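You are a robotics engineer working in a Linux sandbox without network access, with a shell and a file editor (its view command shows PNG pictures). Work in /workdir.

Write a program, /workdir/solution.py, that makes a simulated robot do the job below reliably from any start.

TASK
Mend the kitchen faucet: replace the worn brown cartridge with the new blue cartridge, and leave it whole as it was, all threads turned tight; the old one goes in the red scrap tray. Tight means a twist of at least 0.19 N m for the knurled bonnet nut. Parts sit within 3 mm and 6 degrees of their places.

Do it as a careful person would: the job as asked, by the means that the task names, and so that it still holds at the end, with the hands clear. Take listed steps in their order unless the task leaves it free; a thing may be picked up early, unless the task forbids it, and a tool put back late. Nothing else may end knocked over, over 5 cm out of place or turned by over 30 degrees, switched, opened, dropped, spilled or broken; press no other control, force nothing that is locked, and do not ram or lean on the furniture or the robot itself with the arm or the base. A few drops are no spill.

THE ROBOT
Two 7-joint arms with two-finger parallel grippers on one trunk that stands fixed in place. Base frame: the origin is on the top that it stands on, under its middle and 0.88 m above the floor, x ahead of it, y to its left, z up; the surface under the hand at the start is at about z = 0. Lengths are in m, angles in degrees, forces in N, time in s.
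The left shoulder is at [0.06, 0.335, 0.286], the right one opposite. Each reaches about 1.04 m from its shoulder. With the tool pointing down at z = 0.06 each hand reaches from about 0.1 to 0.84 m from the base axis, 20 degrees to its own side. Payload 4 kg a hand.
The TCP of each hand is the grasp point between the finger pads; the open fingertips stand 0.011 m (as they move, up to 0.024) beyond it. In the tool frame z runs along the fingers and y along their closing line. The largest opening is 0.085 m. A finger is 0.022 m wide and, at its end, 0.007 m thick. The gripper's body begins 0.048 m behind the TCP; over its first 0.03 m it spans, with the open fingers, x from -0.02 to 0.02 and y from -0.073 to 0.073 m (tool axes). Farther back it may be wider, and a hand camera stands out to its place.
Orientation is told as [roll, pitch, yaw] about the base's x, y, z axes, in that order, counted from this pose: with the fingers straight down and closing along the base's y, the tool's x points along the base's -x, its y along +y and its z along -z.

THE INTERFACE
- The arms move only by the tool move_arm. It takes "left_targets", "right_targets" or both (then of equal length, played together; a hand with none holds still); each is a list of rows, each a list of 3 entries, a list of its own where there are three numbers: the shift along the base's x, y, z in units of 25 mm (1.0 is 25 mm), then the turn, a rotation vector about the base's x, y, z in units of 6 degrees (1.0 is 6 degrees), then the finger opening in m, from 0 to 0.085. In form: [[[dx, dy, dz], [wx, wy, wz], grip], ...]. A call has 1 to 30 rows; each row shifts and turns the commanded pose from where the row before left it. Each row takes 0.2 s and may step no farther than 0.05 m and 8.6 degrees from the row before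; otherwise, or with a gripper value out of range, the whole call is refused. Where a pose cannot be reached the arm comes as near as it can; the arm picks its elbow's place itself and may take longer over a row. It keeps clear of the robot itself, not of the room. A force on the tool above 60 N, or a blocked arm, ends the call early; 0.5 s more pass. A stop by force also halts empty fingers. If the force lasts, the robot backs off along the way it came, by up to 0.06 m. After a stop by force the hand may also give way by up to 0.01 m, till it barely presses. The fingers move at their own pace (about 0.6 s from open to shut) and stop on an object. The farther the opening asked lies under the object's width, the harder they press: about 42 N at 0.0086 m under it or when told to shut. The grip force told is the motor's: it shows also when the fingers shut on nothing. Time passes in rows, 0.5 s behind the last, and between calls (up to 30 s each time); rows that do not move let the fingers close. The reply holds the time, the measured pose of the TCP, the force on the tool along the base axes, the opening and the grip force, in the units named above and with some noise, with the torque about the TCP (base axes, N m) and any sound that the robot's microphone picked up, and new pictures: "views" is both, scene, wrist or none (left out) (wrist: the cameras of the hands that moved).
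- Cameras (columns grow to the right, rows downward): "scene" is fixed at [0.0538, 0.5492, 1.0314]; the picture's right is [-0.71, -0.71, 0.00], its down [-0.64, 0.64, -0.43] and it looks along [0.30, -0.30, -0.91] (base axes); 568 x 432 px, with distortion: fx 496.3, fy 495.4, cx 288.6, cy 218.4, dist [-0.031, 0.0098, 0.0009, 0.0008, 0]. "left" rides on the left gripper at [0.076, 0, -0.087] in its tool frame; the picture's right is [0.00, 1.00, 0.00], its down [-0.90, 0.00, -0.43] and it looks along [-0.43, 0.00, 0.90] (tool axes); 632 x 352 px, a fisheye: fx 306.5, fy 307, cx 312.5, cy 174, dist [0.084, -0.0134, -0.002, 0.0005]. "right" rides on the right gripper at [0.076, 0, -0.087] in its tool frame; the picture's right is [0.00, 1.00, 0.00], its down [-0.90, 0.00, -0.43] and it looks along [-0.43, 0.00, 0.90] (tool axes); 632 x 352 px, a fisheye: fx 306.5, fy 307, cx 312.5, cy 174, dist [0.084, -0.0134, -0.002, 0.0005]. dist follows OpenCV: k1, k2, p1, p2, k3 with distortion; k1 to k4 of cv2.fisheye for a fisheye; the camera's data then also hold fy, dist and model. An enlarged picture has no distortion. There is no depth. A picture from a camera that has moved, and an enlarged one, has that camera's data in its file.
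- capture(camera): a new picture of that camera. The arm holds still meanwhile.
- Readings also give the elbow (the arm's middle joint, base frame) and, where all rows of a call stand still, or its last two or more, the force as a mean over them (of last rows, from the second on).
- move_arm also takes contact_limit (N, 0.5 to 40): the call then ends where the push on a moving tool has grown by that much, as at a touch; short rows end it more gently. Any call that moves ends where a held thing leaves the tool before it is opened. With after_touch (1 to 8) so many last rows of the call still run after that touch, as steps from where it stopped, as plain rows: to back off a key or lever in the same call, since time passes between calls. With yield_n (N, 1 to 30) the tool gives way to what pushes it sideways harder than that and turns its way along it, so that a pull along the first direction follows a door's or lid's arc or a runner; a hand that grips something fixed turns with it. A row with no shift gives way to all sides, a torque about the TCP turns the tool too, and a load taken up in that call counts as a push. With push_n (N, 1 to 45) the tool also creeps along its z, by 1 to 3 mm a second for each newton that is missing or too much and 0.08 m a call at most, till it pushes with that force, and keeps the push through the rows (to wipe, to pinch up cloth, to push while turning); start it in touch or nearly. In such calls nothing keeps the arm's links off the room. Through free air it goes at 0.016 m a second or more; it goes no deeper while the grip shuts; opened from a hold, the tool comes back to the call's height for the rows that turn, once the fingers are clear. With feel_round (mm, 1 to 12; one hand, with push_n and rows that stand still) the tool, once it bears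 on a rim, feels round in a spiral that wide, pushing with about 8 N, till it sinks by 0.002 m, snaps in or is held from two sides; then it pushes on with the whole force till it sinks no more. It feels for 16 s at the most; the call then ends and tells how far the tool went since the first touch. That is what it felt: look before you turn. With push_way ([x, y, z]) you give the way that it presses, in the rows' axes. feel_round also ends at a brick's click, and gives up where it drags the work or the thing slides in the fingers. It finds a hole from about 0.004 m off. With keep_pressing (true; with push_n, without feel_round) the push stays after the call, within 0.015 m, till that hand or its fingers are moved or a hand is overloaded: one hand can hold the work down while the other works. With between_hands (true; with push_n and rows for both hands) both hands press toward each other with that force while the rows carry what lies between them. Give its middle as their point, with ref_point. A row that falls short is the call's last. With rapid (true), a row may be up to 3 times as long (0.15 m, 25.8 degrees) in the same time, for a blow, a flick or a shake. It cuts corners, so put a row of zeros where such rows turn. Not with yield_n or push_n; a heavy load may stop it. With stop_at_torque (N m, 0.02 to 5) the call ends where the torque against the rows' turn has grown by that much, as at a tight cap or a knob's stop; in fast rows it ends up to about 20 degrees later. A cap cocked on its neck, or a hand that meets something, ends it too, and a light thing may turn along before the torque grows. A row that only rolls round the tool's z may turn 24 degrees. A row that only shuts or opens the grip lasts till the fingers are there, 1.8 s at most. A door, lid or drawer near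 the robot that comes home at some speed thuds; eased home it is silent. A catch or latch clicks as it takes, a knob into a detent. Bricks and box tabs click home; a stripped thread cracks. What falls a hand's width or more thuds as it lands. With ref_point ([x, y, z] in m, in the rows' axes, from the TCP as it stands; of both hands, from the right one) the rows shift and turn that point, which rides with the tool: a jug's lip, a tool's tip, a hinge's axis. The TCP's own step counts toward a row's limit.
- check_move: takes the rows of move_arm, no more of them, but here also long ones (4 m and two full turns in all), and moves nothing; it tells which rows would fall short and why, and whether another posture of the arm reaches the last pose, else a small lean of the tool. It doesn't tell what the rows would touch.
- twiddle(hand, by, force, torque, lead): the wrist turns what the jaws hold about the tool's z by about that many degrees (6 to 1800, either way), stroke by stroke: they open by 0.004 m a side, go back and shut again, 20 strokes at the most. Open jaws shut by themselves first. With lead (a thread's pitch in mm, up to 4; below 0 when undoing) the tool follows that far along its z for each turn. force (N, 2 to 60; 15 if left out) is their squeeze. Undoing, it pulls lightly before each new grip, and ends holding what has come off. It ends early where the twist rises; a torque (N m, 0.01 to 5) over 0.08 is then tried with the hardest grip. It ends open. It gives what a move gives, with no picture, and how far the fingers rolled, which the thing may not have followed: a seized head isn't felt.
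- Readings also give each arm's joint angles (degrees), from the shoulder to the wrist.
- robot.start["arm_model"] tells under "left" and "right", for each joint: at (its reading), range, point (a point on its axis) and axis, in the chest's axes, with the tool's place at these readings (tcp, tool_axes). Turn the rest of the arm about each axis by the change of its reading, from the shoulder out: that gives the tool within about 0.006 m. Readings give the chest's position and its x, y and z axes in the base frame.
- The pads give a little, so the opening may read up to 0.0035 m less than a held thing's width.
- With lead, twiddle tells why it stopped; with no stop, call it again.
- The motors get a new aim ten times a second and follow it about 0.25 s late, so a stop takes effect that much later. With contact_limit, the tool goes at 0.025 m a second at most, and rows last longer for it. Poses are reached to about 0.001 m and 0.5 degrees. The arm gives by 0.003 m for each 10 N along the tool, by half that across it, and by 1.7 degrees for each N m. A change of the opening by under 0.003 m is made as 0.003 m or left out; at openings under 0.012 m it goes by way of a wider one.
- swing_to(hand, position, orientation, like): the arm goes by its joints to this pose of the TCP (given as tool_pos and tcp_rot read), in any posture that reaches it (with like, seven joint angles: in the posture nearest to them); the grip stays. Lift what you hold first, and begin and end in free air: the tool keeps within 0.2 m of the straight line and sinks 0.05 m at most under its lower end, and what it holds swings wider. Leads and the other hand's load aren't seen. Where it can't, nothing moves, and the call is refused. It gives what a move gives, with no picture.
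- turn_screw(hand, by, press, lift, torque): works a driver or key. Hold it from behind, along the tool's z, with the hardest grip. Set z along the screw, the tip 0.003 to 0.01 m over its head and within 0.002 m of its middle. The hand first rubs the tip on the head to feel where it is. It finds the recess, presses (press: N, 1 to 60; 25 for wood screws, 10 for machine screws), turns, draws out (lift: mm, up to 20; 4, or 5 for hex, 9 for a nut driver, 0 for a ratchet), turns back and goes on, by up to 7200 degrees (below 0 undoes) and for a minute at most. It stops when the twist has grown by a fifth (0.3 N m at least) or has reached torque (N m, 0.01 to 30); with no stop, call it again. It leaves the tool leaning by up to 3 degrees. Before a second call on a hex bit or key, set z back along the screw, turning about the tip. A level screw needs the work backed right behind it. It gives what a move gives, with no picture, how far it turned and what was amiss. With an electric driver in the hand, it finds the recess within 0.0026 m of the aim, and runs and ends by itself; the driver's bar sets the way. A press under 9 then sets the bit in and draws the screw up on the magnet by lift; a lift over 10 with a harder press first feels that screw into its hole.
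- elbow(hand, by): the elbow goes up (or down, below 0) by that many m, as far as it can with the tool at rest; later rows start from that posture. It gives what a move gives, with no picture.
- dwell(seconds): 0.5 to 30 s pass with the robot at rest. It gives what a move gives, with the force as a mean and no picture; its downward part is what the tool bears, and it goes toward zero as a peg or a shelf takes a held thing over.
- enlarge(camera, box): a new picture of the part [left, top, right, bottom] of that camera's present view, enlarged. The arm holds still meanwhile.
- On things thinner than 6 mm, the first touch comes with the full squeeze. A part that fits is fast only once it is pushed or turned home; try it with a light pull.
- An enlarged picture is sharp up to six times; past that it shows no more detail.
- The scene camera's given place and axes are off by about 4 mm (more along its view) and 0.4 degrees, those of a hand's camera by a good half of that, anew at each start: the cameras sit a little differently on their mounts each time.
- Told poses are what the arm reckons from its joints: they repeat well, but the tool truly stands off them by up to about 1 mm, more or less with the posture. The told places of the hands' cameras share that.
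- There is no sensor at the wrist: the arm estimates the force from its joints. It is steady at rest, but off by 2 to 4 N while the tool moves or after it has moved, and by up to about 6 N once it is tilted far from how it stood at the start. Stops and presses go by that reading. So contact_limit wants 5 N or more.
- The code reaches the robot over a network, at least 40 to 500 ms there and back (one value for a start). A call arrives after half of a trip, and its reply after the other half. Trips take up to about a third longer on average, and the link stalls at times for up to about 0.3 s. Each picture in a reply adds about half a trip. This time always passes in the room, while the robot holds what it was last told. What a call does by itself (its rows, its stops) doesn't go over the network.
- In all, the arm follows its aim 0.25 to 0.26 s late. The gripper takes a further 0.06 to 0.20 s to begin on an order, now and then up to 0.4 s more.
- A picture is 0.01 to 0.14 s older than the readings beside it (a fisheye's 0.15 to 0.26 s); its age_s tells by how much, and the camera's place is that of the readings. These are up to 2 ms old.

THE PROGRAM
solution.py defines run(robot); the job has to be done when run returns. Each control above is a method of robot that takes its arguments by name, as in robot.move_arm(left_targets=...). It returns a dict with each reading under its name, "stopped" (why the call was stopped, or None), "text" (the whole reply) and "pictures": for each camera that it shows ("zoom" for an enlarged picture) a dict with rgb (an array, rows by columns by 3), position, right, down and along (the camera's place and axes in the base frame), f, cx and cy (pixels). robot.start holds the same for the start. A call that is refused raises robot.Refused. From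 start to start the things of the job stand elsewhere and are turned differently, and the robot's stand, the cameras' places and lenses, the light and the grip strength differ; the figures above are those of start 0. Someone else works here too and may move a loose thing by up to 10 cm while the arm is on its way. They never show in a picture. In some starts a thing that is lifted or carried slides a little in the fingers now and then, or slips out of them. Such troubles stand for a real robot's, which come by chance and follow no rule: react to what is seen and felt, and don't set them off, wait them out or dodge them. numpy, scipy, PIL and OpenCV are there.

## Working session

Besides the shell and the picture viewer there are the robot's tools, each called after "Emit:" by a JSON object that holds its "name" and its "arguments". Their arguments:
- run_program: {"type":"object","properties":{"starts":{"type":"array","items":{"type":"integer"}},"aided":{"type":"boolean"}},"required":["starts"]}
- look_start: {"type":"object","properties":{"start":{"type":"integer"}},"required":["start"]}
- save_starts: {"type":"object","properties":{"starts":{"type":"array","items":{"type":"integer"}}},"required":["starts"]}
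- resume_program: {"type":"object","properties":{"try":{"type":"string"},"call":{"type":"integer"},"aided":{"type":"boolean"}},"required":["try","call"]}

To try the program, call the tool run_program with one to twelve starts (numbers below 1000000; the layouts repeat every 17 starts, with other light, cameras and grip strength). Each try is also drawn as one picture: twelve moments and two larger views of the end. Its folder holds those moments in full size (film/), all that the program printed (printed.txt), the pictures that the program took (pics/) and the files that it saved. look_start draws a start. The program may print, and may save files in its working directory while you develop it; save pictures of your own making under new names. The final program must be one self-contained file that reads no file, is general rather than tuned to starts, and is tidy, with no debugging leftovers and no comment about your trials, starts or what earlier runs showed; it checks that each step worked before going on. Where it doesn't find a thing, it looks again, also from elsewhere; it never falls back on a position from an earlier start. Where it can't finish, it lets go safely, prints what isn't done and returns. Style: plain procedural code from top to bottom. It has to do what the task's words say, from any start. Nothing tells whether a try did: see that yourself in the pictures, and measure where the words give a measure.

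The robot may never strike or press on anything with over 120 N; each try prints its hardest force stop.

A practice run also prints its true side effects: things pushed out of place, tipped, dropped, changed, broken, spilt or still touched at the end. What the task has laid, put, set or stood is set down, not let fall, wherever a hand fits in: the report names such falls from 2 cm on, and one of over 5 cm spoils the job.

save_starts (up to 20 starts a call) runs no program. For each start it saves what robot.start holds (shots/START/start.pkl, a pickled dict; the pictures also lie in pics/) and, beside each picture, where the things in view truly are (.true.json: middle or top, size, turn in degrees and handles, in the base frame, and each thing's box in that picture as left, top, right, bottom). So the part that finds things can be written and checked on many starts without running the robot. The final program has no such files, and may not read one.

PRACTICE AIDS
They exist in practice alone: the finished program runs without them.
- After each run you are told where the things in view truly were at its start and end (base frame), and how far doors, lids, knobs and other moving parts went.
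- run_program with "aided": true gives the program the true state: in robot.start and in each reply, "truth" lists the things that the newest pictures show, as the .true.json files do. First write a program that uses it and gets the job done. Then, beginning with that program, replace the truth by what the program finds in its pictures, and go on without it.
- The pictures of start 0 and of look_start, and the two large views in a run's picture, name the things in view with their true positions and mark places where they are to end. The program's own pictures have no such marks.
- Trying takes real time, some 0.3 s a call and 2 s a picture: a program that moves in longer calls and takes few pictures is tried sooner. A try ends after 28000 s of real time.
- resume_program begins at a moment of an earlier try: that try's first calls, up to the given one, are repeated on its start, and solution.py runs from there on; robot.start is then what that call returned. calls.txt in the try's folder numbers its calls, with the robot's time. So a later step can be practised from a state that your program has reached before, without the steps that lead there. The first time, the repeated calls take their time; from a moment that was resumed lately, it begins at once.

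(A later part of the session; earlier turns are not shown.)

Emit:
{"name": "run_program", "arguments": {"starts": [200,206,208,209,210,211,212,213], "aided": true}}

```text
start 200: the program ran to its end; ended at 1144 s after 577 calls; force stops 0; side effects: none; picture: runs/020_start200/film.png
truly, at the start (base frame, m): new blue cartridge middle [0.441, -0.454, 0.053], turned 62.0 degrees; dome cover middle [0.389, -0.274, 0.112], turned -82.0 degrees; lever handle middle [0.355, -0.278, 0.155], turned -82.0 degrees; red scrap tray top [0.417, -0.562, 0.019], turned -82.0 degrees; moisture meter middle [0.618, -0.033, 0.373], turned -172.0 degrees; outlet tester middle [0.655, -0.492, 0.377], turned -82.0 degrees; stud finder middle [0.608, 0.087, 0.376], turned -172.0 degrees; voltage pen middle [0.635, -0.132, 0.37], turned -172.0 degrees; sander switch middle [0.601, -0.575, 0.108], turned to -25.0 degrees (shut -25.0, open 25.0); voltage pen button middle [0.682, -0.126, 0.383], slid to -0.0 (shut 0.0, open 0.003); line laser middle [0.667, -0.36, 0.408], turned -172.0 degrees; tape measure middle [0.702, -0.617, 0.38], turned -102.0 degrees; red scrap tray middle [0.417, -0.562, 0.029], turned -82.0 degrees; laser measure middle [0.65, -0.231, 0.374], turned -172.0 degrees; carpenters pencil middle [0.711, -0.727, 0.364], turned -169.0 degrees; orbital sander middle [0.647, -0.583, 0.078], turned 98.0 degrees
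truly, at the end (base frame, m): new blue cartridge middle [0.388, -0.274, 0.117], turned -83.0 degrees; dome cover middle [0.389, -0.273, 0.112], turned -83.0 degrees; lever handle middle [0.356, -0.277, 0.156], turned -83.0 degrees; worn brown cartridge middle [0.416, -0.563, 0.057], turned -82.0 degrees; red scrap tray top [0.417, -0.562, 0.019], turned -82.0 degrees; faucet body middle [0.341, -0.28, 0.058], turned -83.0 degrees; faucet job board middle [0.379, -0.275, 0.015], turned -82.0 degrees; laser measure middle [0.65, -0.231, 0.374], turned -172.0 degrees; voltage pen middle [0.635, -0.132, 0.37], turned -172.0 degrees; brads drawer middle [0.569, 0.424, 0.307], slid to -0.0 (shut 0.0, open 0.133); faucet leaflet middle [0.621, -0.184, 0.133], turned -84.0 degrees; moisture meter middle [0.618, -0.033, 0.373], turned -172.0 degrees; outlet tester middle [0.655, -0.492, 0.377], turned -82.0 degrees; wedges drawer middle [0.586, 0.294, 0.385], slid to 0.0 (shut 0.0, open 0.133); spares drawer middle [0.586, 0.294, 0.307], slid to 0.0 (shut 0.0, open 0.133); red scrap tray middle [0.417, -0.562, 0.029], turned -82.0 degrees
truly, parts that move: sander switch turns from -25 (shut) to 25 (open) degrees: -25 at the start, -25 to -25 on the way, -25 at the end; voltage pen button slides from 0 (shut) to 3 (open) mm: -0 at the start, -0 to -0 on the way, -0 at the end; brads drawer slides from 0 (shut) to 133 (open) mm: -0 at the start, -0 to -0 on the way, -0 at the end; wedges drawer slides from 0 (shut) to 133 (open) mm: 0 at the start, 0 to 0 on the way, 0 at the end; spares drawer slides from 0 (shut) to 133 (open) mm: 0 at the start, 0 to 0 on the way, 0 at the end; charged battery gauge button slides from 0 (shut) to 2 (open) mm: -0 at the start, -0 to -0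 on the way, -0 at the end; sanding pad turns from 0 (shut) to 360 (open) degrees: -0 at the start, -0 to -0 on the way, -0 at the end; sander battery gauge button slides from 0 (shut) to 2 (open) mm: -0 at the start, -0 to -0 on the way, -0 at the end
Trying anew: the pressure ring slipped out of the fingers.
Trying anew: dropped.
Trying anew: the pressure ring slipped out of the fingers.
Trying anew: the bonnet nut is not where it was.
The faucet is mended.

start 206: the program ran to its end; ended at 445 s after 178 calls; force stops 0; side effects: none; picture: runs/020_start206/film.png
truly, at the start (base frame, m): new blue cartridge middle [0.403, 0.186, 0.053], turned 49.0 degrees; dome cover middle [0.363, 0.348, 0.112], turned -97.0 degrees; lever handle middle [0.329, 0.352, 0.155], turned -97.0 degrees; red scrap tray top [0.319, 0.061, 0.019], turned -97.0 degrees; outlet tester middle [0.567, 0.071, 0.377], turned -97.0 degrees; sander switch middle [0.495, 0.003, 0.108], turned to -25.0 degrees (shut -25.0, open 25.0); tape measure middle [0.582, -0.062, 0.38], turned -117.0 degrees; red scrap tray middle [0.319, 0.061, 0.029], turned -97.0 degrees; orbital sander middle [0.537, -0.016, 0.078], turned 83.0 degrees; line laser middle [0.612, 0.196, 0.408], turned 173.0 degrees; carpenters pencil middle [0.564, -0.171, 0.364], turned 176.0 degrees; laser measure middle [0.627, 0.325, 0.374], turned 173.0 degrees; laser measure button middle [0.643, 0.324, 0.391], slid to -0.0 (shut 0.0, open 0.003); sander battery middle [0.614, -0.013, 0.083], turned 83.0 degrees; sanding pad middle [0.538, -0.007, 0.007], turned to -0.0 degrees (shut 0.0, open 360.0); voltage pen middle [0.636, 0.425, 0.37], turned 173.0 degrees
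truly, at the end (base frame, m): new blue cartridge middle [0.403, 0.186, 0.053], turned 49.0 degrees; pressure ring middle [0.363, 0.348, 0.123], turned -97.0 degrees; dome cover middle [0.455, 0.61, 0.042], turned -90.0 degrees; knurled bonnet nut middle [0.445, 0.559, 0.042], turned -102.0 degrees; lever handle middle [0.419, 0.658, 0.034], turned -94.0 degrees; worn brown cartridge middle [0.361, 0.348, 0.117], turned -97.0 degrees; red scrap tray top [0.319, 0.061, 0.019], turned -97.0 degrees; faucet body middle [0.315, 0.354, 0.058], turned -97.0 degrees; faucet job board middle [0.353, 0.349, 0.015], turned -97.0 degrees; laser measure middle [0.627, 0.325, 0.374], turned 173.0 degrees; laser measure button middle [0.643, 0.324, 0.391], slid to -0.0 (shut 0.0, open 0.003); voltage pen middle [0.636, 0.425, 0.37], turned 173.0 degrees; line laser middle [0.612, 0.196, 0.408], turned 173.0 degrees; faucet leaflet middle [0.609, 0.343, 0.133], turned -97.0 degrees; moisture meter middle [0.644, 0.525, 0.373], turned 173.0 degrees; outlet tester middle [0.567, 0.071, 0.377], turned -97.0 degrees
truly, parts that move: sander switch turns from -25 (shut) to 25 (open) degrees: -25 at the start, -25 to -25 on the way, -25 at the end; laser measure button slides from 0 (shut) to 3 (open) mm: -0 at the start, -0 to -0 on the way, -0 at the end; sanding pad turns from 0 (shut) to 360 (open) degrees: -0 at the start, -0 to -0 on the way, -0 at the end; flat battery gauge button slides from 0 (shut) to 2 (open) mm: -0 at the start, -0 to -0 on the way, -0 at the end; sander battery gauge button slides from 0 (shut) to 2 (open) mm: -0 at the start, -0 to -0 on the way, -0 at the end
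Trying anew: dropped.
Stopped: the bonnet nut lies where the hand cannot take it. Not done: take off the bonnet nut, take off the pressure ring, scrap the worn cartridge, fit the new cartridge, fit the pressure ring, fit the bonnet nut, fit the dome cover, fit the lever, see that the worn cartridge is still in the tray.

start 208: the program ran to its end; ended at 2383 s after 989 calls; force stops 0; side effects: none; picture: runs/020_start208/film.png
truly, at the start (base frame, m): new blue cartridge middle [0.443, -0.314, 0.053], turned 94.0 degrees; dome cover middle [0.378, -0.173, 0.112], turned -79.0 degrees; lever handle middle [0.345, -0.179, 0.155], turned -79.0 degrees; red scrap tray top [0.422, -0.46, 0.019], turned -79.0 degrees; moisture meter middle [0.595, 0.079, 0.373], turned -169.0 degrees; voltage pen middle [0.616, -0.018, 0.37], turned -169.0 degrees; moisture meter button middle [0.622, 0.085, 0.389], slid to -0.0 (shut 0.0, open 0.003); laser measure middle [0.637, -0.116, 0.374], turned -169.0 degrees; laser measure button middle [0.653, -0.113, 0.391], slid to -0.0 (shut 0.0, open 0.003); stud finder middle [0.578, 0.198, 0.376], turned -169.0 degrees; outlet tester middle [0.656, -0.377, 0.377], turned -79.0 degrees; tape measure middle [0.709, -0.499, 0.38], turned -99.0 degrees; sander switch middle [0.607, -0.463, 0.108], turned to -25.0 degrees (shut -25.0, open 25.0); line laser middle [0.661, -0.244, 0.408], turned -169.0 degrees; carpenters pencil middle [0.725, -0.609, 0.364], turned -166.0 degrees; faucet leaflet middle [0.608, -0.074, 0.133], turned -80.0 degrees
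truly, at the end (base frame, m): new blue cartridge middle [0.376, -0.173, 0.117], turned -79.0 degrees; pressure ring middle [0.299, -0.021, 0.021], turned -67.0 degrees; dome cover middle [0.387, 0.073, 0.042], turned -79.0 degrees; knurled bonnet nut middle [0.304, 0.029, 0.038], turned -130.0 degrees; lever handle middle [0.406, 0.135, 0.035], turned 69.0 degrees; worn brown cartridge middle [0.422, -0.46, 0.057], turned -80.0 degrees; red scrap tray top [0.422, -0.46, 0.019], turned -79.0 degrees; faucet body middle [0.331, -0.182, 0.058], turned -79.0 degrees; faucet job board middle [0.368, -0.175, 0.015], turned -79.0 degrees; laser measure middle [0.637, -0.116, 0.374], turned -169.0 degrees; spares drawer middle [0.545, 0.405, 0.307], slid to 0.0 (shut 0.0, open 0.133); voltage pen middle [0.616, -0.018, 0.37], turned -169.0 degrees; line laser middle [0.661, -0.244, 0.408], turned -169.0 degrees; faucet leaflet middle [0.609, -0.074, 0.133], turned -80.0 degrees; line laser switch middle [0.671, -0.242, 0.463], turned to -25.0 degrees (shut -25.0, open 25.0); moisture meter middle [0.595, 0.079, 0.373], turned -169.0 degrees
truly, parts that move: moisture meter button slides from 0 (shut) to 3 (open) mm: -0 at the start, -0 to -0 on the way, -0 at the end; laser measure button slides from 0 (shut) to 3 (open) mm: -0 at the start, -0 to -0 on the way, -0 at the end; sander switch turns from -25 (shut) to 25 (open) degrees: -25 at the start, -25 to -25 on the way, -25 at the end; spares drawer slides from 0 (shut) to 133 (open) mm: 0 at the start, 0 to 0 on the way, 0 at the end; line laser switch turns from -25 (shut) to 25 (open) degrees: -25 at the start, -25 to -25 on the way, -25 at the end; sanding pad turns from 0 (shut) to 360 (open) degrees: -0 at the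 start, -0 to -0 on the way, -0 at the end; sander battery gauge button slides from 0 (shut) to 2 (open) mm: -0 at the start, -0 to -0 on the way, -0 at the end
Trying anew: dropped.
Trying anew: the fingers met something.
Trying anew: the fingers met something.
Trying anew: the fingers met something.
Trying anew: the fingers met something.
Trying anew: the fingers met something.
Trying anew: the fingers met something.
Trying anew: the fingers met something.
Trying anew: the fingers met something.
Trying anew: the fingers met something.
Trying anew: the fingers met something.
Trying anew: the fingers met something.
Trying anew: the fingers met something.
Trying anew: the fingers met something.
Trying anew: the fingers met something.
Trying anew: the fingers met something.
Trying anew: the fingers met something.
Stopped: a step keeps going wrong. Not done: fit the pressure ring, fit the bonnet nut, fit the dome cover, fit the lever, see that the worn cartridge is still in the tray.

start 209: the program ran to its end; ended at 1117 s after 459 calls; force stops 0; side effects: none; picture: runs/020_start209/film.png
truly, at the start (base frame, m): new blue cartridge middle [0.278, 0.399, 0.053], turned -148.0 degrees; dome cover middle [0.216, 0.537, 0.112], turned -76.0 degrees; lever handle middle [0.184, 0.528, 0.155], turned -76.0 degrees; red scrap tray top [0.278, 0.253, 0.019], turned -76.0 degrees; line laser middle [0.503, 0.484, 0.408], turned -166.0 degrees; carpenters pencil middle [0.59, 0.124, 0.364], turned -163.0 degrees; outlet tester middle [0.506, 0.351, 0.377], turned -76.0 degrees; laser measure middle [0.471, 0.61, 0.374], turned -166.0 degrees; laser measure button middle [0.486, 0.614, 0.391], slid to -0.0 (shut 0.0, open 0.003); tape measure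 middle [0.568, 0.232, 0.38], turned -96.0 degrees; voltage pen middle [0.444, 0.706, 0.37], turned -166.0 degrees; staple gun lever middle [0.598, 0.07, 0.134], turned to -0.0 degrees (shut 0.0, open 24.0); sander switch middle [0.463, 0.262, 0.108], turned to -25.0 degrees (shut -25.0, open 25.0); voltage pen button middle [0.49, 0.718, 0.383], slid to -0.0 (shut 0.0, open 0.003); filled panel middle [0.299, 0.03, 0.01], turned -73.0 degrees; staple gun middle [0.573, 0.059, 0.058], turned -156.0 degrees
truly, at the end (base frame, m): dome cover middle [0.217, 0.537, 0.112], turned -78.0 degrees; lever handle middle [0.184, 0.529, 0.156], turned -76.0 degrees; worn brown cartridge middle [0.276, 0.254, 0.057], turned -76.0 degrees; red scrap tray top [0.278, 0.253, 0.019], turned -76.0 degrees; faucet body middle [0.17, 0.525, 0.058], turned -76.0 degrees; faucet job board middle [0.207, 0.534, 0.015], turned -76.0 degrees; laser measure middle [0.471, 0.61, 0.374], turned -166.0 degrees; laser measure button middle [0.486, 0.614, 0.391], slid to -0.0 (shut 0.0, open 0.003); voltage pen middle [0.444, 0.706, 0.37], turned -166.0 degrees; line laser middle [0.503, 0.484, 0.408], turned -166.0 degrees; faucet leaflet middle [0.443, 0.648, 0.133], turned -77.0 degrees; voltage pen button middle [0.49, 0.718, 0.383], slid to -0.0 (shut 0.0, open 0.003); moisture meter middle [0.416, 0.803, 0.373], turned -166.0 degrees; outlet tester middle [0.506, 0.351, 0.377], turned -76.0 degrees; moisture meter button middle [0.443, 0.809, 0.389], slid to -0.0 (shut 0.0, open 0.003); red scrap tray middle [0.278, 0.253, 0.029], turned -76.0 degrees
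truly, parts that move: laser measure button slides from 0 (shut) to 3 (open) mm: -0 at the start, -0 to -0 on the way, -0 at the end; staple gun lever turns from 0 (shut) to 24 (open) degrees: -0 at the start, -0 to -0 on the way, -0 at the end; sander switch turns from -25 (shut) to 25 (open) degrees: -25 at the start, -25 to -25 on the way, -25 at the end; voltage pen button slides from 0 (shut) to 3 (open) mm: -0 at the start, -0 to -0 on the way, -0 at the end; moisture meter button slides from 0 (shut) to 3 (open) mm: -0 at the start, -0 to -0 on the way, -0 at the end; sanding pad turns from 0 (shut) to 360 (open) degrees: -0 at the start, -0 to -0 on the way, -0 at the end; sander battery gauge button slides from 0 (shut) to 2 (open) mm: -0 at the start, -0 to -0 on the way, -0 at the end
Trying anew: dropped.
Trying anew: the dome cover slipped out of the fingers.
The faucet is mended.

start 210: the program ran to its end; ended at 848 s after 411 calls; force stops 0; side effects: none; picture: runs/020_start210/film.png
truly, at the start (base frame, m): new blue cartridge middle [0.359, 0.2, 0.053], turned 44.0 degrees; dome cover middle [0.308, 0.393, 0.112], turned -85.0 degrees; lever handle middle [0.275, 0.39, 0.155], turned -85.0 degrees; red scrap tray top [0.325, 0.103, 0.019], turned -85.0 degrees; laser measure middle [0.572, 0.425, 0.374], turned -175.0 degrees; tape measure middle [0.608, 0.037, 0.38], turned -105.0 degrees; voltage pen middle [0.56, 0.525, 0.37], turned -175.0 degrees; laser measure button middle [0.588, 0.427, 0.391], slid to -0.0 (shut 0.0, open 0.003); carpenters pencil middle [0.613, -0.073, 0.364], turned -172.0 degrees; voltage pen button middle [0.607, 0.529, 0.383], slid to -0.0 (shut 0.0, open 0.003); outlet tester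 middle [0.566, 0.164, 0.377], turned -85.0 degrees; moisture meter middle [0.548, 0.624, 0.373], turned -175.0 degrees; line laser middle [0.584, 0.296, 0.408], turned -175.0 degrees; moisture meter button middle [0.575, 0.626, 0.389], slid to -0.0 (shut 0.0, open 0.003); sander switch middle [0.509, 0.083, 0.108], turned to -25.0 degrees (shut -25.0, open 25.0); faucet leaflet middle [0.543, 0.456, 0.133], turned -87.0 degrees
truly, at the end (base frame, m): dome cover middle [0.31, 0.393, 0.112], turned -85.0 degrees; lever handle middle [0.276, 0.39, 0.156], turned -85.0 degrees; worn brown cartridge middle [0.323, 0.104, 0.057], turned -84.0 degrees; red scrap tray top [0.326, 0.103, 0.019], turned -85.0 degrees; faucet body middle [0.261, 0.389, 0.058], turned -85.0 degrees; faucet job board middle [0.299, 0.392, 0.015], turned -85.0 degrees; laser measure middle [0.572, 0.425, 0.374], turned -175.0 degrees; laser measure button middle [0.588, 0.427, 0.391], slid to -0.0 (shut 0.0, open 0.003); voltage pen middle [0.56, 0.525, 0.37], turned -175.0 degrees; line laser middle [0.584, 0.296, 0.408], turned -175.0 degrees; faucet leaflet middle [0.543, 0.456, 0.133], turned -87.0 degrees; voltage pen button middle [0.607, 0.529, 0.383], slid to -0.0 (shut 0.0, open 0.003); line laser switch middle [0.594, 0.297, 0.463], turned to -25.0 degrees (shut -25.0, open 25.0); moisture meter middle [0.548, 0.624, 0.373], turned -175.0 degrees; outlet tester middle [0.566, 0.164, 0.377], turned -85.0 degrees; moisture meter button middle [0.575, 0.626, 0.389], slid to -0.0 (shut 0.0, open 0.003)
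truly, parts that move: laser measure button slides from 0 (shut) to 3 (open) mm: -0 at the start, -0 to -0 on the way, -0 at the end; voltage pen button slides from 0 (shut) to 3 (open) mm: -0 at the start, -0 to -0 on the way, -0 at the end; moisture meter button slides from 0 (shut) to 3 (open) mm: -0 at the start, -0 to -0 on the way, -0 at the end; sander switch turns from -25 (shut) to 25 (open) degrees: -25 at the start, -25 to -25 on the way, -25 at the end; stud finder button slides from 0 (shut) to 3 (open) mm: -0 at the start, -0 to -0 on the way, -0 at the end; sanding pad turns from 0 (shut) to 360 (open) degrees: -0 at the start, -0 to -0 on the way, -0 at the end; sander battery gauge button slides from 0 (shut) to 2 (open) mm: -0 at the start, -0 to -0 on the way, -0 at the end; staple gun lever turns from 0 (shut) to 24 (open) degrees: -0 at the start, -0 to -0 on the way, -0 at the end
Trying anew: the lever slipped out of the fingers.
Trying anew: the pressure ring slipped out of the fingers.
The faucet is mended.

start 211: the program ran to its end; ended at 1169 s after 539 calls; force stops 0; side effects: none; picture: runs/020_start211/film.png
truly, at the start (base frame, m): new blue cartridge middle [0.166, 0.186, 0.053], turned 178.0 degrees; dome cover middle [0.263, 0.383, 0.112], turned -88.0 degrees; lever handle middle [0.229, 0.382, 0.155], turned -88.0 degrees; red scrap tray top [0.263, 0.093, 0.019], turned -88.0 degrees; tape measure middle [0.541, 0.01, 0.38], turned -108.0 degrees; outlet tester middle [0.507, 0.139, 0.377], turned -88.0 degrees; carpenters pencil middle [0.54, -0.1, 0.364], turned -175.0 degrees; laser measure middle [0.528, 0.4, 0.374], turned -178.0 degrees; sander switch middle [0.446, 0.062, 0.108],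 turned to -25.0 degrees (shut -25.0, open 25.0); voltage pen middle [0.522, 0.5, 0.37], turned -178.0 degrees; laser measure button middle [0.544, 0.401, 0.391], slid to -0.0 (shut 0.0, open 0.003); moisture meter middle [0.515, 0.6, 0.373], turned -178.0 degrees; voltage pen button middle [0.569, 0.502, 0.383], slid to -0.0 (shut 0.0, open 0.003); moisture meter button middle [0.542, 0.601, 0.389], slid to -0.0 (shut 0.0, open 0.003); line laser middle [0.532, 0.27, 0.408], turned -178.0 degrees; orbital sander middle [0.49, 0.049, 0.078], turned 92.0 degrees
truly, at the end (base frame, m): dome cover middle [0.265, 0.383, 0.112], turned -97.0 degrees; lever handle middle [0.23, 0.382, 0.156], turned -89.0 degrees; worn brown cartridge middle [0.265, 0.092, 0.057], turned -87.0 degrees; red scrap tray top [0.264, 0.093, 0.019], turned -88.0 degrees; faucet body middle [0.216, 0.381, 0.058], turned -88.0 degrees; faucet job board middle [0.253, 0.382, 0.015], turned -88.0 degrees; laser measure middle [0.528, 0.4, 0.374], turned -178.0 degrees; laser measure button middle [0.544, 0.401, 0.391], slid to -0.0 (shut 0.0, open 0.003); voltage pen middle [0.522, 0.5, 0.37], turned -178.0 degrees; line laser middle [0.532, 0.27, 0.408], turned -178.0 degrees; faucet leaflet middle [0.498, 0.443, 0.133], turned -90.0 degrees; voltage pen button middle [0.569, 0.502, 0.383], slid to -0.0 (shut 0.0, open 0.003); line laser switch middle [0.542, 0.271, 0.463], turned to -25.0 degrees (shut -25.0, open 25.0); moisture meter middle [0.515, 0.6, 0.373], turned -178.0 degrees; outlet tester middle [0.507, 0.139, 0.377], turned -88.0 degrees; red scrap tray middle [0.264, 0.093, 0.029], turned -88.0 degrees
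truly, parts that move: sander switch turns from -25 (shut) to 25 (open) degrees: -25 at the start, -25 to -25 on the way, -25 at the end; laser measure button slides from 0 (shut) to 3 (open) mm: -0 at the start, -0 to -0 on the way, -0 at the end; voltage pen button slides from 0 (shut) to 3 (open) mm: -0 at the start, -0 to -0 on the way, -0 at the end; moisture meter button slides from 0 (shut) to 3 (open) mm: -0 at the start, -0 to -0 on the way, -0 at the end; line laser switch turns from -25 (shut) to 25 (open) degrees: -25 at the start, -25 to -25 on the way, -25 at the end; spares drawer slides from 0 (shut) to 133 (open) mm: 0 at the start, 0 to 0 on the way, 0 at the end; sanding pad turns from 0 (shut) to 360 (open) degrees: -0 at the start, -0 to -0 on the way, -0 at the end; sander battery gauge button slides from 0 (shut) to 2 (open) mm: -0 at the start, -0 to -0 on the way, -0 at the end
Trying anew: the dome cover slipped out of the fingers.
Trying anew: dropped.
Trying anew: the dome cover slipped out of the fingers.
Trying anew: the lever is not where it was.
The faucet is mended.

start 212: the program ran to its end; ended at 847 s after 383 calls; force stops 0; side effects: none; picture: runs/020_start212/film.png
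truly, at the start (base frame, m): new blue cartridge middle [0.493, -0.361, 0.053], turned -130.0 degrees; dome cover middle [0.406, -0.206, 0.112], turned -80.0 degrees; lever handle middle [0.373, -0.211, 0.155], turned -80.0 degrees; red scrap tray top [0.445, -0.493, 0.019], turned -80.0 degrees; moisture meter middle [0.628, 0.043, 0.373], turned -170.0 degrees; voltage pen middle [0.647, -0.056, 0.37], turned -170.0 degrees; laser measure middle [0.666, -0.154, 0.374], turned -170.0 degrees; voltage pen button middle [0.694, -0.048, 0.383], slid to -0.0 (shut 0.0, open 0.003); stud finder middle [0.613, 0.162, 0.376], turned -170.0 degrees; faucet body middle [0.359, -0.214, 0.058], turned -80.0 degrees; red scrap tray middle [0.445, -0.493, 0.029], turned -80.0 degrees; tape measure middle [0.731, -0.538, 0.38], turned -100.0 degrees; line laser middle [0.688, -0.282, 0.408], turned -170.0 degrees; faucet job board middle [0.397, -0.207, 0.015], turned -80.0 degrees; sander switch middle [0.63, -0.5, 0.108], turned to -25.0 degrees (shut -25.0, open 25.0); faucet leaflet middle [0.643, -0.137, 0.133], turned -80.0 degrees
truly, at the end (base frame, m): new blue cartridge middle [0.406, -0.206, 0.117], turned -81.0 degrees; dome cover middle [0.407, -0.205, 0.112], turned -80.0 degrees; lever handle middle [0.374, -0.211, 0.156], turned -81.0 degrees; worn brown cartridge middle [0.449, -0.492, 0.057], turned 175.0 degrees; red scrap tray top [0.445, -0.493, 0.019], turned -80.0 degrees; faucet body middle [0.36, -0.214, 0.058], turned -81.0 degrees; faucet job board middle [0.397, -0.207, 0.015], turned -80.0 degrees; voltage pen middle [0.647, -0.056, 0.37], turned -170.0 degrees; brads drawer middle [0.562, 0.498, 0.307], slid to -0.0 (shut 0.0, open 0.133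); line laser middle [0.688, -0.282, 0.408], turned -170.0 degrees; faucet leaflet middle [0.643, -0.137, 0.133], turned -80.0 degrees; wedges drawer middle [0.584, 0.369, 0.385], slid to 0.0 (shut 0.0, open 0.133); moisture meter middle [0.628, 0.043, 0.373], turned -170.0 degrees; spares drawer middle [0.584, 0.369, 0.307], slid to 0.0 (shut 0.0, open 0.133); red scrap tray middle [0.445, -0.493, 0.029], turned -80.0 degrees; glue block middle [0.211, 0.5, 0.018], turned -75.0 degrees
truly, parts that move: voltage pen button slides from 0 (shut) to 3 (open) mm: -0 at the start, -0 to -0 on the way, -0 at the end; sander switch turns from -25 (shut) to 25 (open) degrees: -25 at the start, -25 to -25 on the way, -25 at the end; brads drawer slides from 0 (shut) to 133 (open) mm: -0 at the start, -0 to -0 on the way, -0 at the end; wedges drawer slides from 0 (shut) to 133 (open) mm: 0 at the start, 0 to 0 on the way, 0 at the end; spares drawer slides from 0 (shut) to 133 (open) mm: 0 at the start, 0 to 0 on the way, 0 at the end; sanding pad turns from 0 (shut) to 360 (open) degrees: -0 at the start, -0 to -0 on the way, -0 at the end; sander battery gauge button slides from 0 (shut) to 2 (open) mm: -0 at the start, -0 to -0 on the way, -0 at the end
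Trying anew: dropped.
The faucet is mended.

start 213: the program ran to its end; ended at 737 s after 388 calls; force stops 0; side effects: none; picture: runs/020_start213/film.png
truly, at the start (base frame, m): new blue cartridge middle [0.421, 0.139, 0.053], turned -53.0 degrees; dome cover middle [0.441, 0.332, 0.112], turned -103.0 degrees; lever handle middle [0.408, 0.34, 0.155], turned -103.0 degrees; red scrap tray top [0.364, 0.052, 0.019], turned -103.0 degrees; tape measure middle [0.61, -0.101, 0.38], turned -123.0 degrees; carpenters pencil middle [0.58, -0.207, 0.364], turned 170.0 degrees; sander switch middle [0.531, -0.026, 0.108], turned to -25.0 degrees (shut -25.0, open 25.0); faucet body middle [0.394, 0.343, 0.058], turned -103.0 degrees; line laser middle [0.67, 0.152, 0.408], turned 167.0 degrees; line laser switch middle [0.68, 0.15, 0.463], turned to -25.0 degrees (shut -25.0, open 25.0); faucet job board middle [0.431, 0.334, 0.015], turned -103.0 degrees; voltage pen middle [0.721, 0.376, 0.37], turned 167.0 degrees; moisture meter middle [0.741, 0.474, 0.373], turned 167.0 degrees; laser measure middle [0.7, 0.278, 0.374], turned 167.0 degrees; red scrap tray middle [0.364, 0.052, 0.029], turned -103.0 degrees; orbital sander middle [0.571, -0.05, 0.078], turned 77.0 degrees
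truly, at the end (base frame, m): dome cover middle [0.443, 0.333, 0.112], turned -104.0 degrees; lever handle middle [0.409, 0.34, 0.156], turned -103.0 degrees; worn brown cartridge middle [0.366, 0.052, 0.057], turned -104.0 degrees; red scrap tray top [0.365, 0.052, 0.019], turned -103.0 degrees; faucet body middle [0.395, 0.344, 0.058], turned -103.0 degrees; faucet job board middle [0.432, 0.334, 0.015], turned -103.0 degrees; laser measure middle [0.7, 0.278, 0.374], turned 167.0 degrees; laser measure button middle [0.716, 0.275, 0.391], slid to -0.0 (shut 0.0, open 0.003); voltage pen middle [0.721, 0.376, 0.37], turned 167.0 degrees; line laser middle [0.67, 0.152, 0.408], turned 167.0 degrees; faucet leaflet middle [0.683, 0.294, 0.133], turned -103.0 degrees; voltage pen button middle [0.767, 0.365, 0.383], slid to -0.0 (shut 0.0, open 0.003); line laser switch middle [0.68, 0.15, 0.463], turned to -25.0 degrees (shut -25.0, open 25.0); moisture meter middle [0.741, 0.474, 0.373], turned 167.0 degrees; outlet tester middle [0.611, 0.032, 0.377], turned -103.0 degrees; red scrap tray middle [0.365, 0.052, 0.029], turned -103.0 degrees
truly, parts that move: sander switch turns from -25 (shut) to 25 (open) degrees: -25 at the start, -25 to -25 on the way, -25 at the end; line laser switch turns from -25 (shut) to 25 (open) degrees: -25 at the start, -25 to -25 on the way, -25 at the end; laser measure button slides from 0 (shut) to 3 (open) mm: -0 at the start, -0 to -0 on the way, -0 at the end; voltage pen button slides from 0 (shut) to 3 (open) mm: -0 at the start, -0 to -0 on the way, -0 at the end; stud finder button slides from 0 (shut) to 3 (open) mm: -0 at the start, -0 to -0 on the way, -0 at the end; sanding pad turns from 0 (shut) to 360 (open) degrees: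 -0 at the start, -0 to -0 on the way, -0 at the end; spares drawer slides from 0 (shut) to 133 (open) mm: 0 at the start, 0 to 0 on the way, 0 at the end; sander battery gauge button slides from 0 (shut) to 2 (open) mm: -0 at the start, -0 to -0 on the way, -0 at the end
Trying anew: the bonnet nut slipped out of the fingers.
The faucet is mended.
```

```bash
cd /workdir && wc -l dev/src/*.py && python3 dev/sum.py 020 | head -120
```

```text
  172 dev/src/1_geo.py
  145 dev/src/2_shapes.py
  215 dev/src/3_see.py
  218 dev/src/4_arm.py
  320 dev/src/5_find.py
  234 dev/src/6_move.py
  232 dev/src/7_job.py
 1536 total
== 020_start200 577 1144.3 end cpu 102 unwinds 1
   55 114.4 identified new 0.58 [26. -185.4 15.3] y144.1 t0.7 11s
   154 321.4 DROP ring [-11.1 37.1 169.9] y0.1 t1.0
   155 323.0 !! Mishap the pressure ring slipped out of the fingers | hand [-10.9 37.3 194.9] y0.1 t0.1 w0.0 None
   162 339.6 identified ring 0.29 [1.5 0.7 111.4] y-0.7 t10.5 3s
   188 396.3 identified ring 0.36 [110.1 198.5 40.9] y-179.9 t107.4 2s
   195 419.1 identified ring 0.36 [105. 202.7 38.8] y0.4 t78.7 2s
   202 440.2 identified ring 0.67 [-24.6 147.4 17.3] y-0.1 t3.8 2s
   235 497.2 DROP tipped new [-12.4 -123.3 67.7] y-15.1 t40.1
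   235 497.2 !! Mishap dropped | hand [-8.5 -165.5 119.1] y-75.2 t40.1 w85.2 None
   243 512.9 identified new 0.00 [-57.5 -167.3 22.5] y-122.3 t86.2 11s
   267 574.0 identified new 0.64 [7.2 -192.3 32.5] y155.0 t89.8 10s
   291 636.0 identified new 0.70 [55. -197.9 32.3] y-136.0 t90.0 12s
   347 734.9 SOUND ['heard: thud']
   347 738.3 DROP ring [-6.3 32.5 169.1] y-0.5 t0.1
   348 739.8 !! Mishap the pressure ring slipped out of the fingers | hand [-4.3 33. 194.2] y-0.3 t3.4 w0.0 None
  ... 18
  marks le .72/.75 do .69/.76 nu .06/.84 ri .66/.73 ol .67/.74 ne .65/.79 | tw 0.44 0.42 0.1 snap
  errs le 0.9,0.3,0.0 do 1.2,0.3,0.1 nu 1.2,0.4,0.5 ri 1.6,0.2,0.1 ol 0.5,-0.4,0.6 ne 0.6,0.0,0.6
== 020_start206 178 445.3 end cpu 36 unwinds 1
   51 121.9 identified new 0.74 [56.4 -155.1 14.3] y144.7 t0.2 10s
   136 323.9 DROP tipped nut [49.7 118.9 87.4] y136.6 t54.6
   136 323.9 !! Mishap dropped | hand [24.2 130.7 108.4] y136.8 t54.3 w85.3 None
   145 347.1 identified nut 0.22 [33.9 63.1 61.6] y90.6 t95.9 4s
   168 407.2 identified nut 0.61 [38.1 219.9 40.5] y-5.1 t90.1 4s
   176 434.3 identified nut 0.68 [79.2 216.9 40.8] y174.8 t89.6 4s
   176 434.3 !! Stuck the bonnet nut lies where the hand cannot take it | hand [49. 262.6 220.1] y114.7 t0.4 w85.3 None
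  marks le .73/.77 do .71/.75 nu .83/.87 | tw NOSNAP
  errs le 0.5,0.0,-0.2 do 0.7,0.3,-0.4 nu 0.4,0.2,-0.3
== 020_start208 989 2382.5 end cpu 210 unwinds 1
   52 123.5 identified new 0.74 [36.1 -149.9 15.3] y173.8 t0.2 10s
   65 162.1 DROP tipped lever [83.4 308.8 87.2] y149.5 t52.5
   65 162.1 !! Mishap dropped | hand [65.9 318.6 104.2] y149.4 t51.5 w85.3 None
   74 183.5 identified lever 0.64 [95.7 302.4 18.2] y143.2 t0.5 13s
   224 514.7 !! Mishap the fingers met something | hand [-50.2 163.7 96.9] y0.1 t0.4 w54.5 None
   249 569.6 identified ring 0.26 [-50.6 217.2 40.2] y-170.2 t89.6 2s
   256 592.6 identified ring 0.37 [58. -277.2 36.5] y-179.5 t97.4 2s
   263 612.4 identified ring 0.71 [-50.5 164. 17. ] y-0.2 t1.2 2s
   270 627.7 !! Mishap the fingers met something | hand [-50.8 165. 96.4] y-0.2 t1.7 w54.5 None
   300 690.0 identified ring 0.20 [-27.2 186.9 28.2] y100.4 t92.2 2s
   307 713.2 identified ring 0.37 [50.2 -280. 34.4] y1.6 t82.7 2s
   313 732.9 identified ring 0.35 [108.3 202.6 34.9] y-0.4 t93.9 3s
   320 752.5 identified ring 0.71 [-50.4 164.2 17. ] y-0.3 t1.0 2s
   327 767.7 !! Mishap the fingers met something | hand [-50.8 163.9 96.5] y-0.3 t0.9 w54.5 None
   354 825.6 identified ring 0.25 [-50.9 215.9 39.3] y-171.4 t90.5 2s
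  ... 70
  marks le .33/.79 do .70/.80 nu .81/.86 ri .74/.81 ol .72/.77 ne .78/.81 | tw NOSNAP
  errs le -0.1,0.0,0.9 do 0.6,0.1,-0.2 nu 0.5,0.2,-0.2 ri 0.5,0.4,0.3 ol 0.2,0.2,0.1 ne -0.1,0.2,0.2
== 020_start209 459 1116.8 end cpu 92 unwinds 3
   49 122.5 identified new 0.62 [25.4 -150.1 15.7] y-73.8 t0.4 11s
   61 161.2 DROP tipped lever [19.9 143.3 75.9] y134.2 t42.6
   61 161.2 !! Mishap dropped | hand [9.7 157.4 96.1] y134.0 t41.7 w85.3 None
   71 183.0 identified lever 0.60 [22.8 132.7 16.8] y150.0 t7.3 13s
   80 219.5 identified lever 0.62 [22.1 132.8 17.7] y149.9 t7.1 12s
   336 793.6 !! Mishap the dome cover slipped out of the fingers | hand [37.7 165. 114.3] y-0.1 t0.2 w0.8 stopped in row 6 (left hand): the held thing l
   343 809.7 identified dome 0.17 [34.2 198.5 52.3] y19.2 t83.7 4s
   372 886.8 identified dome 0.50 [51.4 217.8 17.5] y0.0 t0.5 4s
   379 907.8 identified dome 0.55 [51.6 217.9 17.3] y0.0 t0.3 4s
   386 933.8 identified dome 0.29 [21.5 -301.3 64.7] y-89.0 t89.8 4s
   398 973.6 identified dome 0.51 [52.2 218. 17.4] y0.1 t0.2 5s
   405 994.9 identified dome 0.57 [51.7 218.1 17.7] y0.1 t0.3 5s
  marks le .65/.72 do .70/.75 nu .78/.83 ri .70/.79 ol .70/.75 ne .76/.78 | tw 0.47 0.46 -0.08 snap
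  errs le 0.0,-0.4,-0.1 do 1.2,-0.8,-0.4 nu 0.8,-0.8,-0.3 ri 1.1,-0.6,-0.1 ol -0.2,-0.4,0.1 ne -0.3,-0.2,0.3
== 020_start210 411 848.0 end cpu 58 unwinds 1
   55 115.8 identified new 0.70 [31.7 -195.1 14.6] y129.7 t0.2 11s
   65 146.7 DROP lever [54.7 315.9 42.7] y0.1 t0.3
   66 148.0 !! Mishap the lever slipped out of the fingers | hand [54.2 315.8 69.1] y-0.2 t0.5 w0.0 None
   74 162.0 identified lever 0.72 [56.4 324.2 17.2] y-0.6 t0.3 11s
   159 343.2 DROP ring [-16.2 55.8 166.4] y0.1 t1.0
   160 344.4 !! Mishap the pressure ring slipped out of the fingers | hand [-16.6 55.3 191.1] y0.2 t0.3 w0.0 None
   167 360.8 identified ring 0.32 [-1. 0.1 107.5] y0.1 t9.5 3s
   191 414.8 identified ring 0.39 [114.3 179.5 37.6] y179.6 t93.5 2s
   198 436.0 identified ring 0.29 [79.5 219.5 45.5] y-81.8 t95.4 2s
   205 454.9 identified ring 0.36 [108.6 193.4 37.5] y-1.4 t93.2 2s
   212 475.8 identified ring 0.72 [-19.5 144.2 16.6] y0.0 t0.8 3s
  marks le .73/.80 do .70/.79 nu .82/.86 ri .71/.77 ol .68/.76 ne .75/.81 | tw 0.9 0.88 -0.06 snap
  errs le 0.1,0.2,-0.4 do 0.7,0.3,-0.3 nu 0.3,0.8,-0.2 ri 0.8,0.3,0.1 ol -0.2,0.4,0.1 ne 0.0,0.3,-0.1
== 020_start211 539 1168.4 end cpu 99 unwinds 2
   50 117.1 identified new 0.77 [-103.5 -195. 14.9] y-93.8 t0.1 10s
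   76 176.0 DROP dome [39.6 174.1 59.3] y0.0 t0.4
   77 177.6 !! Mishap the dome cover slipped out of the fingers | hand [40.1 174.3 95.3] y0.0 t0.3 w0.0 None
   84 193.1 identified dome 0.64 [32.5 149.6 17.4] y0.0 t0.2 5s
   217 477.5 play {'push_n': 10, 'feel_round': 3} True [-0.4 0. 150. ] y27.6 t0.3 F [-1.9, 0.3, 1.5] M [0.0, -0.41, -0.1] ['the left tool went since the
   393 803.9 DROP tipped dome [43.4 132.8 69.6] y156.3 t43.0
   393 803.9 !! Mishap dropped | hand [27.1 152.2 96.3] y156.3 t43.5 w84.8 None
   401 826.4 identified dome 0.66 [26.7 136.9 45.1] y146.0 t90.3 5s
   413 854.7 DROP dome [55.6 240. 41.9] y-13.8 t0.3
   414 856.2 !! Mishap the dome cover slipped out of the fingers | hand [31.6 245.3 80.5] y-15.1 t44.2 w0.0 None
   423 873.2 identified dome 0.53 [77.5 236.2 17.5] y0.1 t0.4 4s
   431 897.5 identified dome 0.61 [77.3 236.2 17.3] y0.1 t0.2 5s
   454 950.8 !! Mishap the lever is not where it was | hand [54.8 314.7 98.6] y0.0 t0.4 w56.4 None
   462 966.2 identified lever 0.29 [41.8 369.2 35.4] y-7.4 t85.7 13s
   493 1049.3 identified lever 0.32 [69.6 -255.5 23. ] y90.6 t10.6 14s
  ... 16
  marks le .09/.77 do .30/.77 nu .79/.84 ri .72/.77 ol .71/.76 ne .72/.81 | tw 0.77 0.8 -0.03 snap
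  errs le 0.4,-0.5,0.1 do 0.6,-0.5,-0.2 nu 0.4,-0.7,-0.2 ri 1.0,-0.5,0.2 ol 0.3,-0.3,0.2 ne -0.2,0.1,-0.2
== 020_start212 383 847.0 end cpu 44 unwinds 1
   49 121.3 identified new 0.77 [59.5 -169.3 14.6] y-49.0 t0.2 10s
   166 392.4 DROP tipped old [16.6 -190.1 72. ] y-110.4 t50.3
   166 392.4 !! Mishap dropped | hand [2.4 -239.6 115. ] y-110.4 t50.4 w84.8 None
   175 410.8 identified old 0.66 [13. -200.7 15. ] y-110.3 t0.1 11s
  marks le .71/.77 do .69/.79 nu .82/.85 ri .75/.80 ol .75/.78 ne .78/.81 | tw 0.43 0.4 0.01 snap
  errs le 0.6,-0.5,-0.2 do 1.0,-0.2,-0.5 nu 0.9,-0.1,-0.5 ri 0.9,-0.5,-0.2 ol 0.1,-0.2,-0.2 ne 0.0,-0.4,-0.3
== 020_start213 388 736.6 end cpu 37 unwinds 1
   54 109.8 identified new 0.67 [28.1 -190.8 14.9] y51.6 t0.2 11s
   140 294.8 DROP nut [25.4 165.5 41.7] y0.1 t0.2
   141 296.2 !! Mishap the bonnet nut slipped out of the fingers | hand [25.4 167.6 82.9] y0.2 t0.5 w0.0 None
   149 314.4 identified nut 0.72 [17.8 153.7 16.5] y-0.0 t0.2 5s
  marks le .70/.77 do .69/.78 nu .83/.85 ri .71/.79 ol .72/.76 ne .75/.81 | tw 1.07 1.04 -0.06 snap
  errs le -0.3,0.6,-0.1 do 0.0,0.9,-0.2 nu -0.1,0.9,-0.3 ri 0.1,0.8,0.2 ol 0.2,0.9,0.1 ne -0.1,0.9,0.3
```

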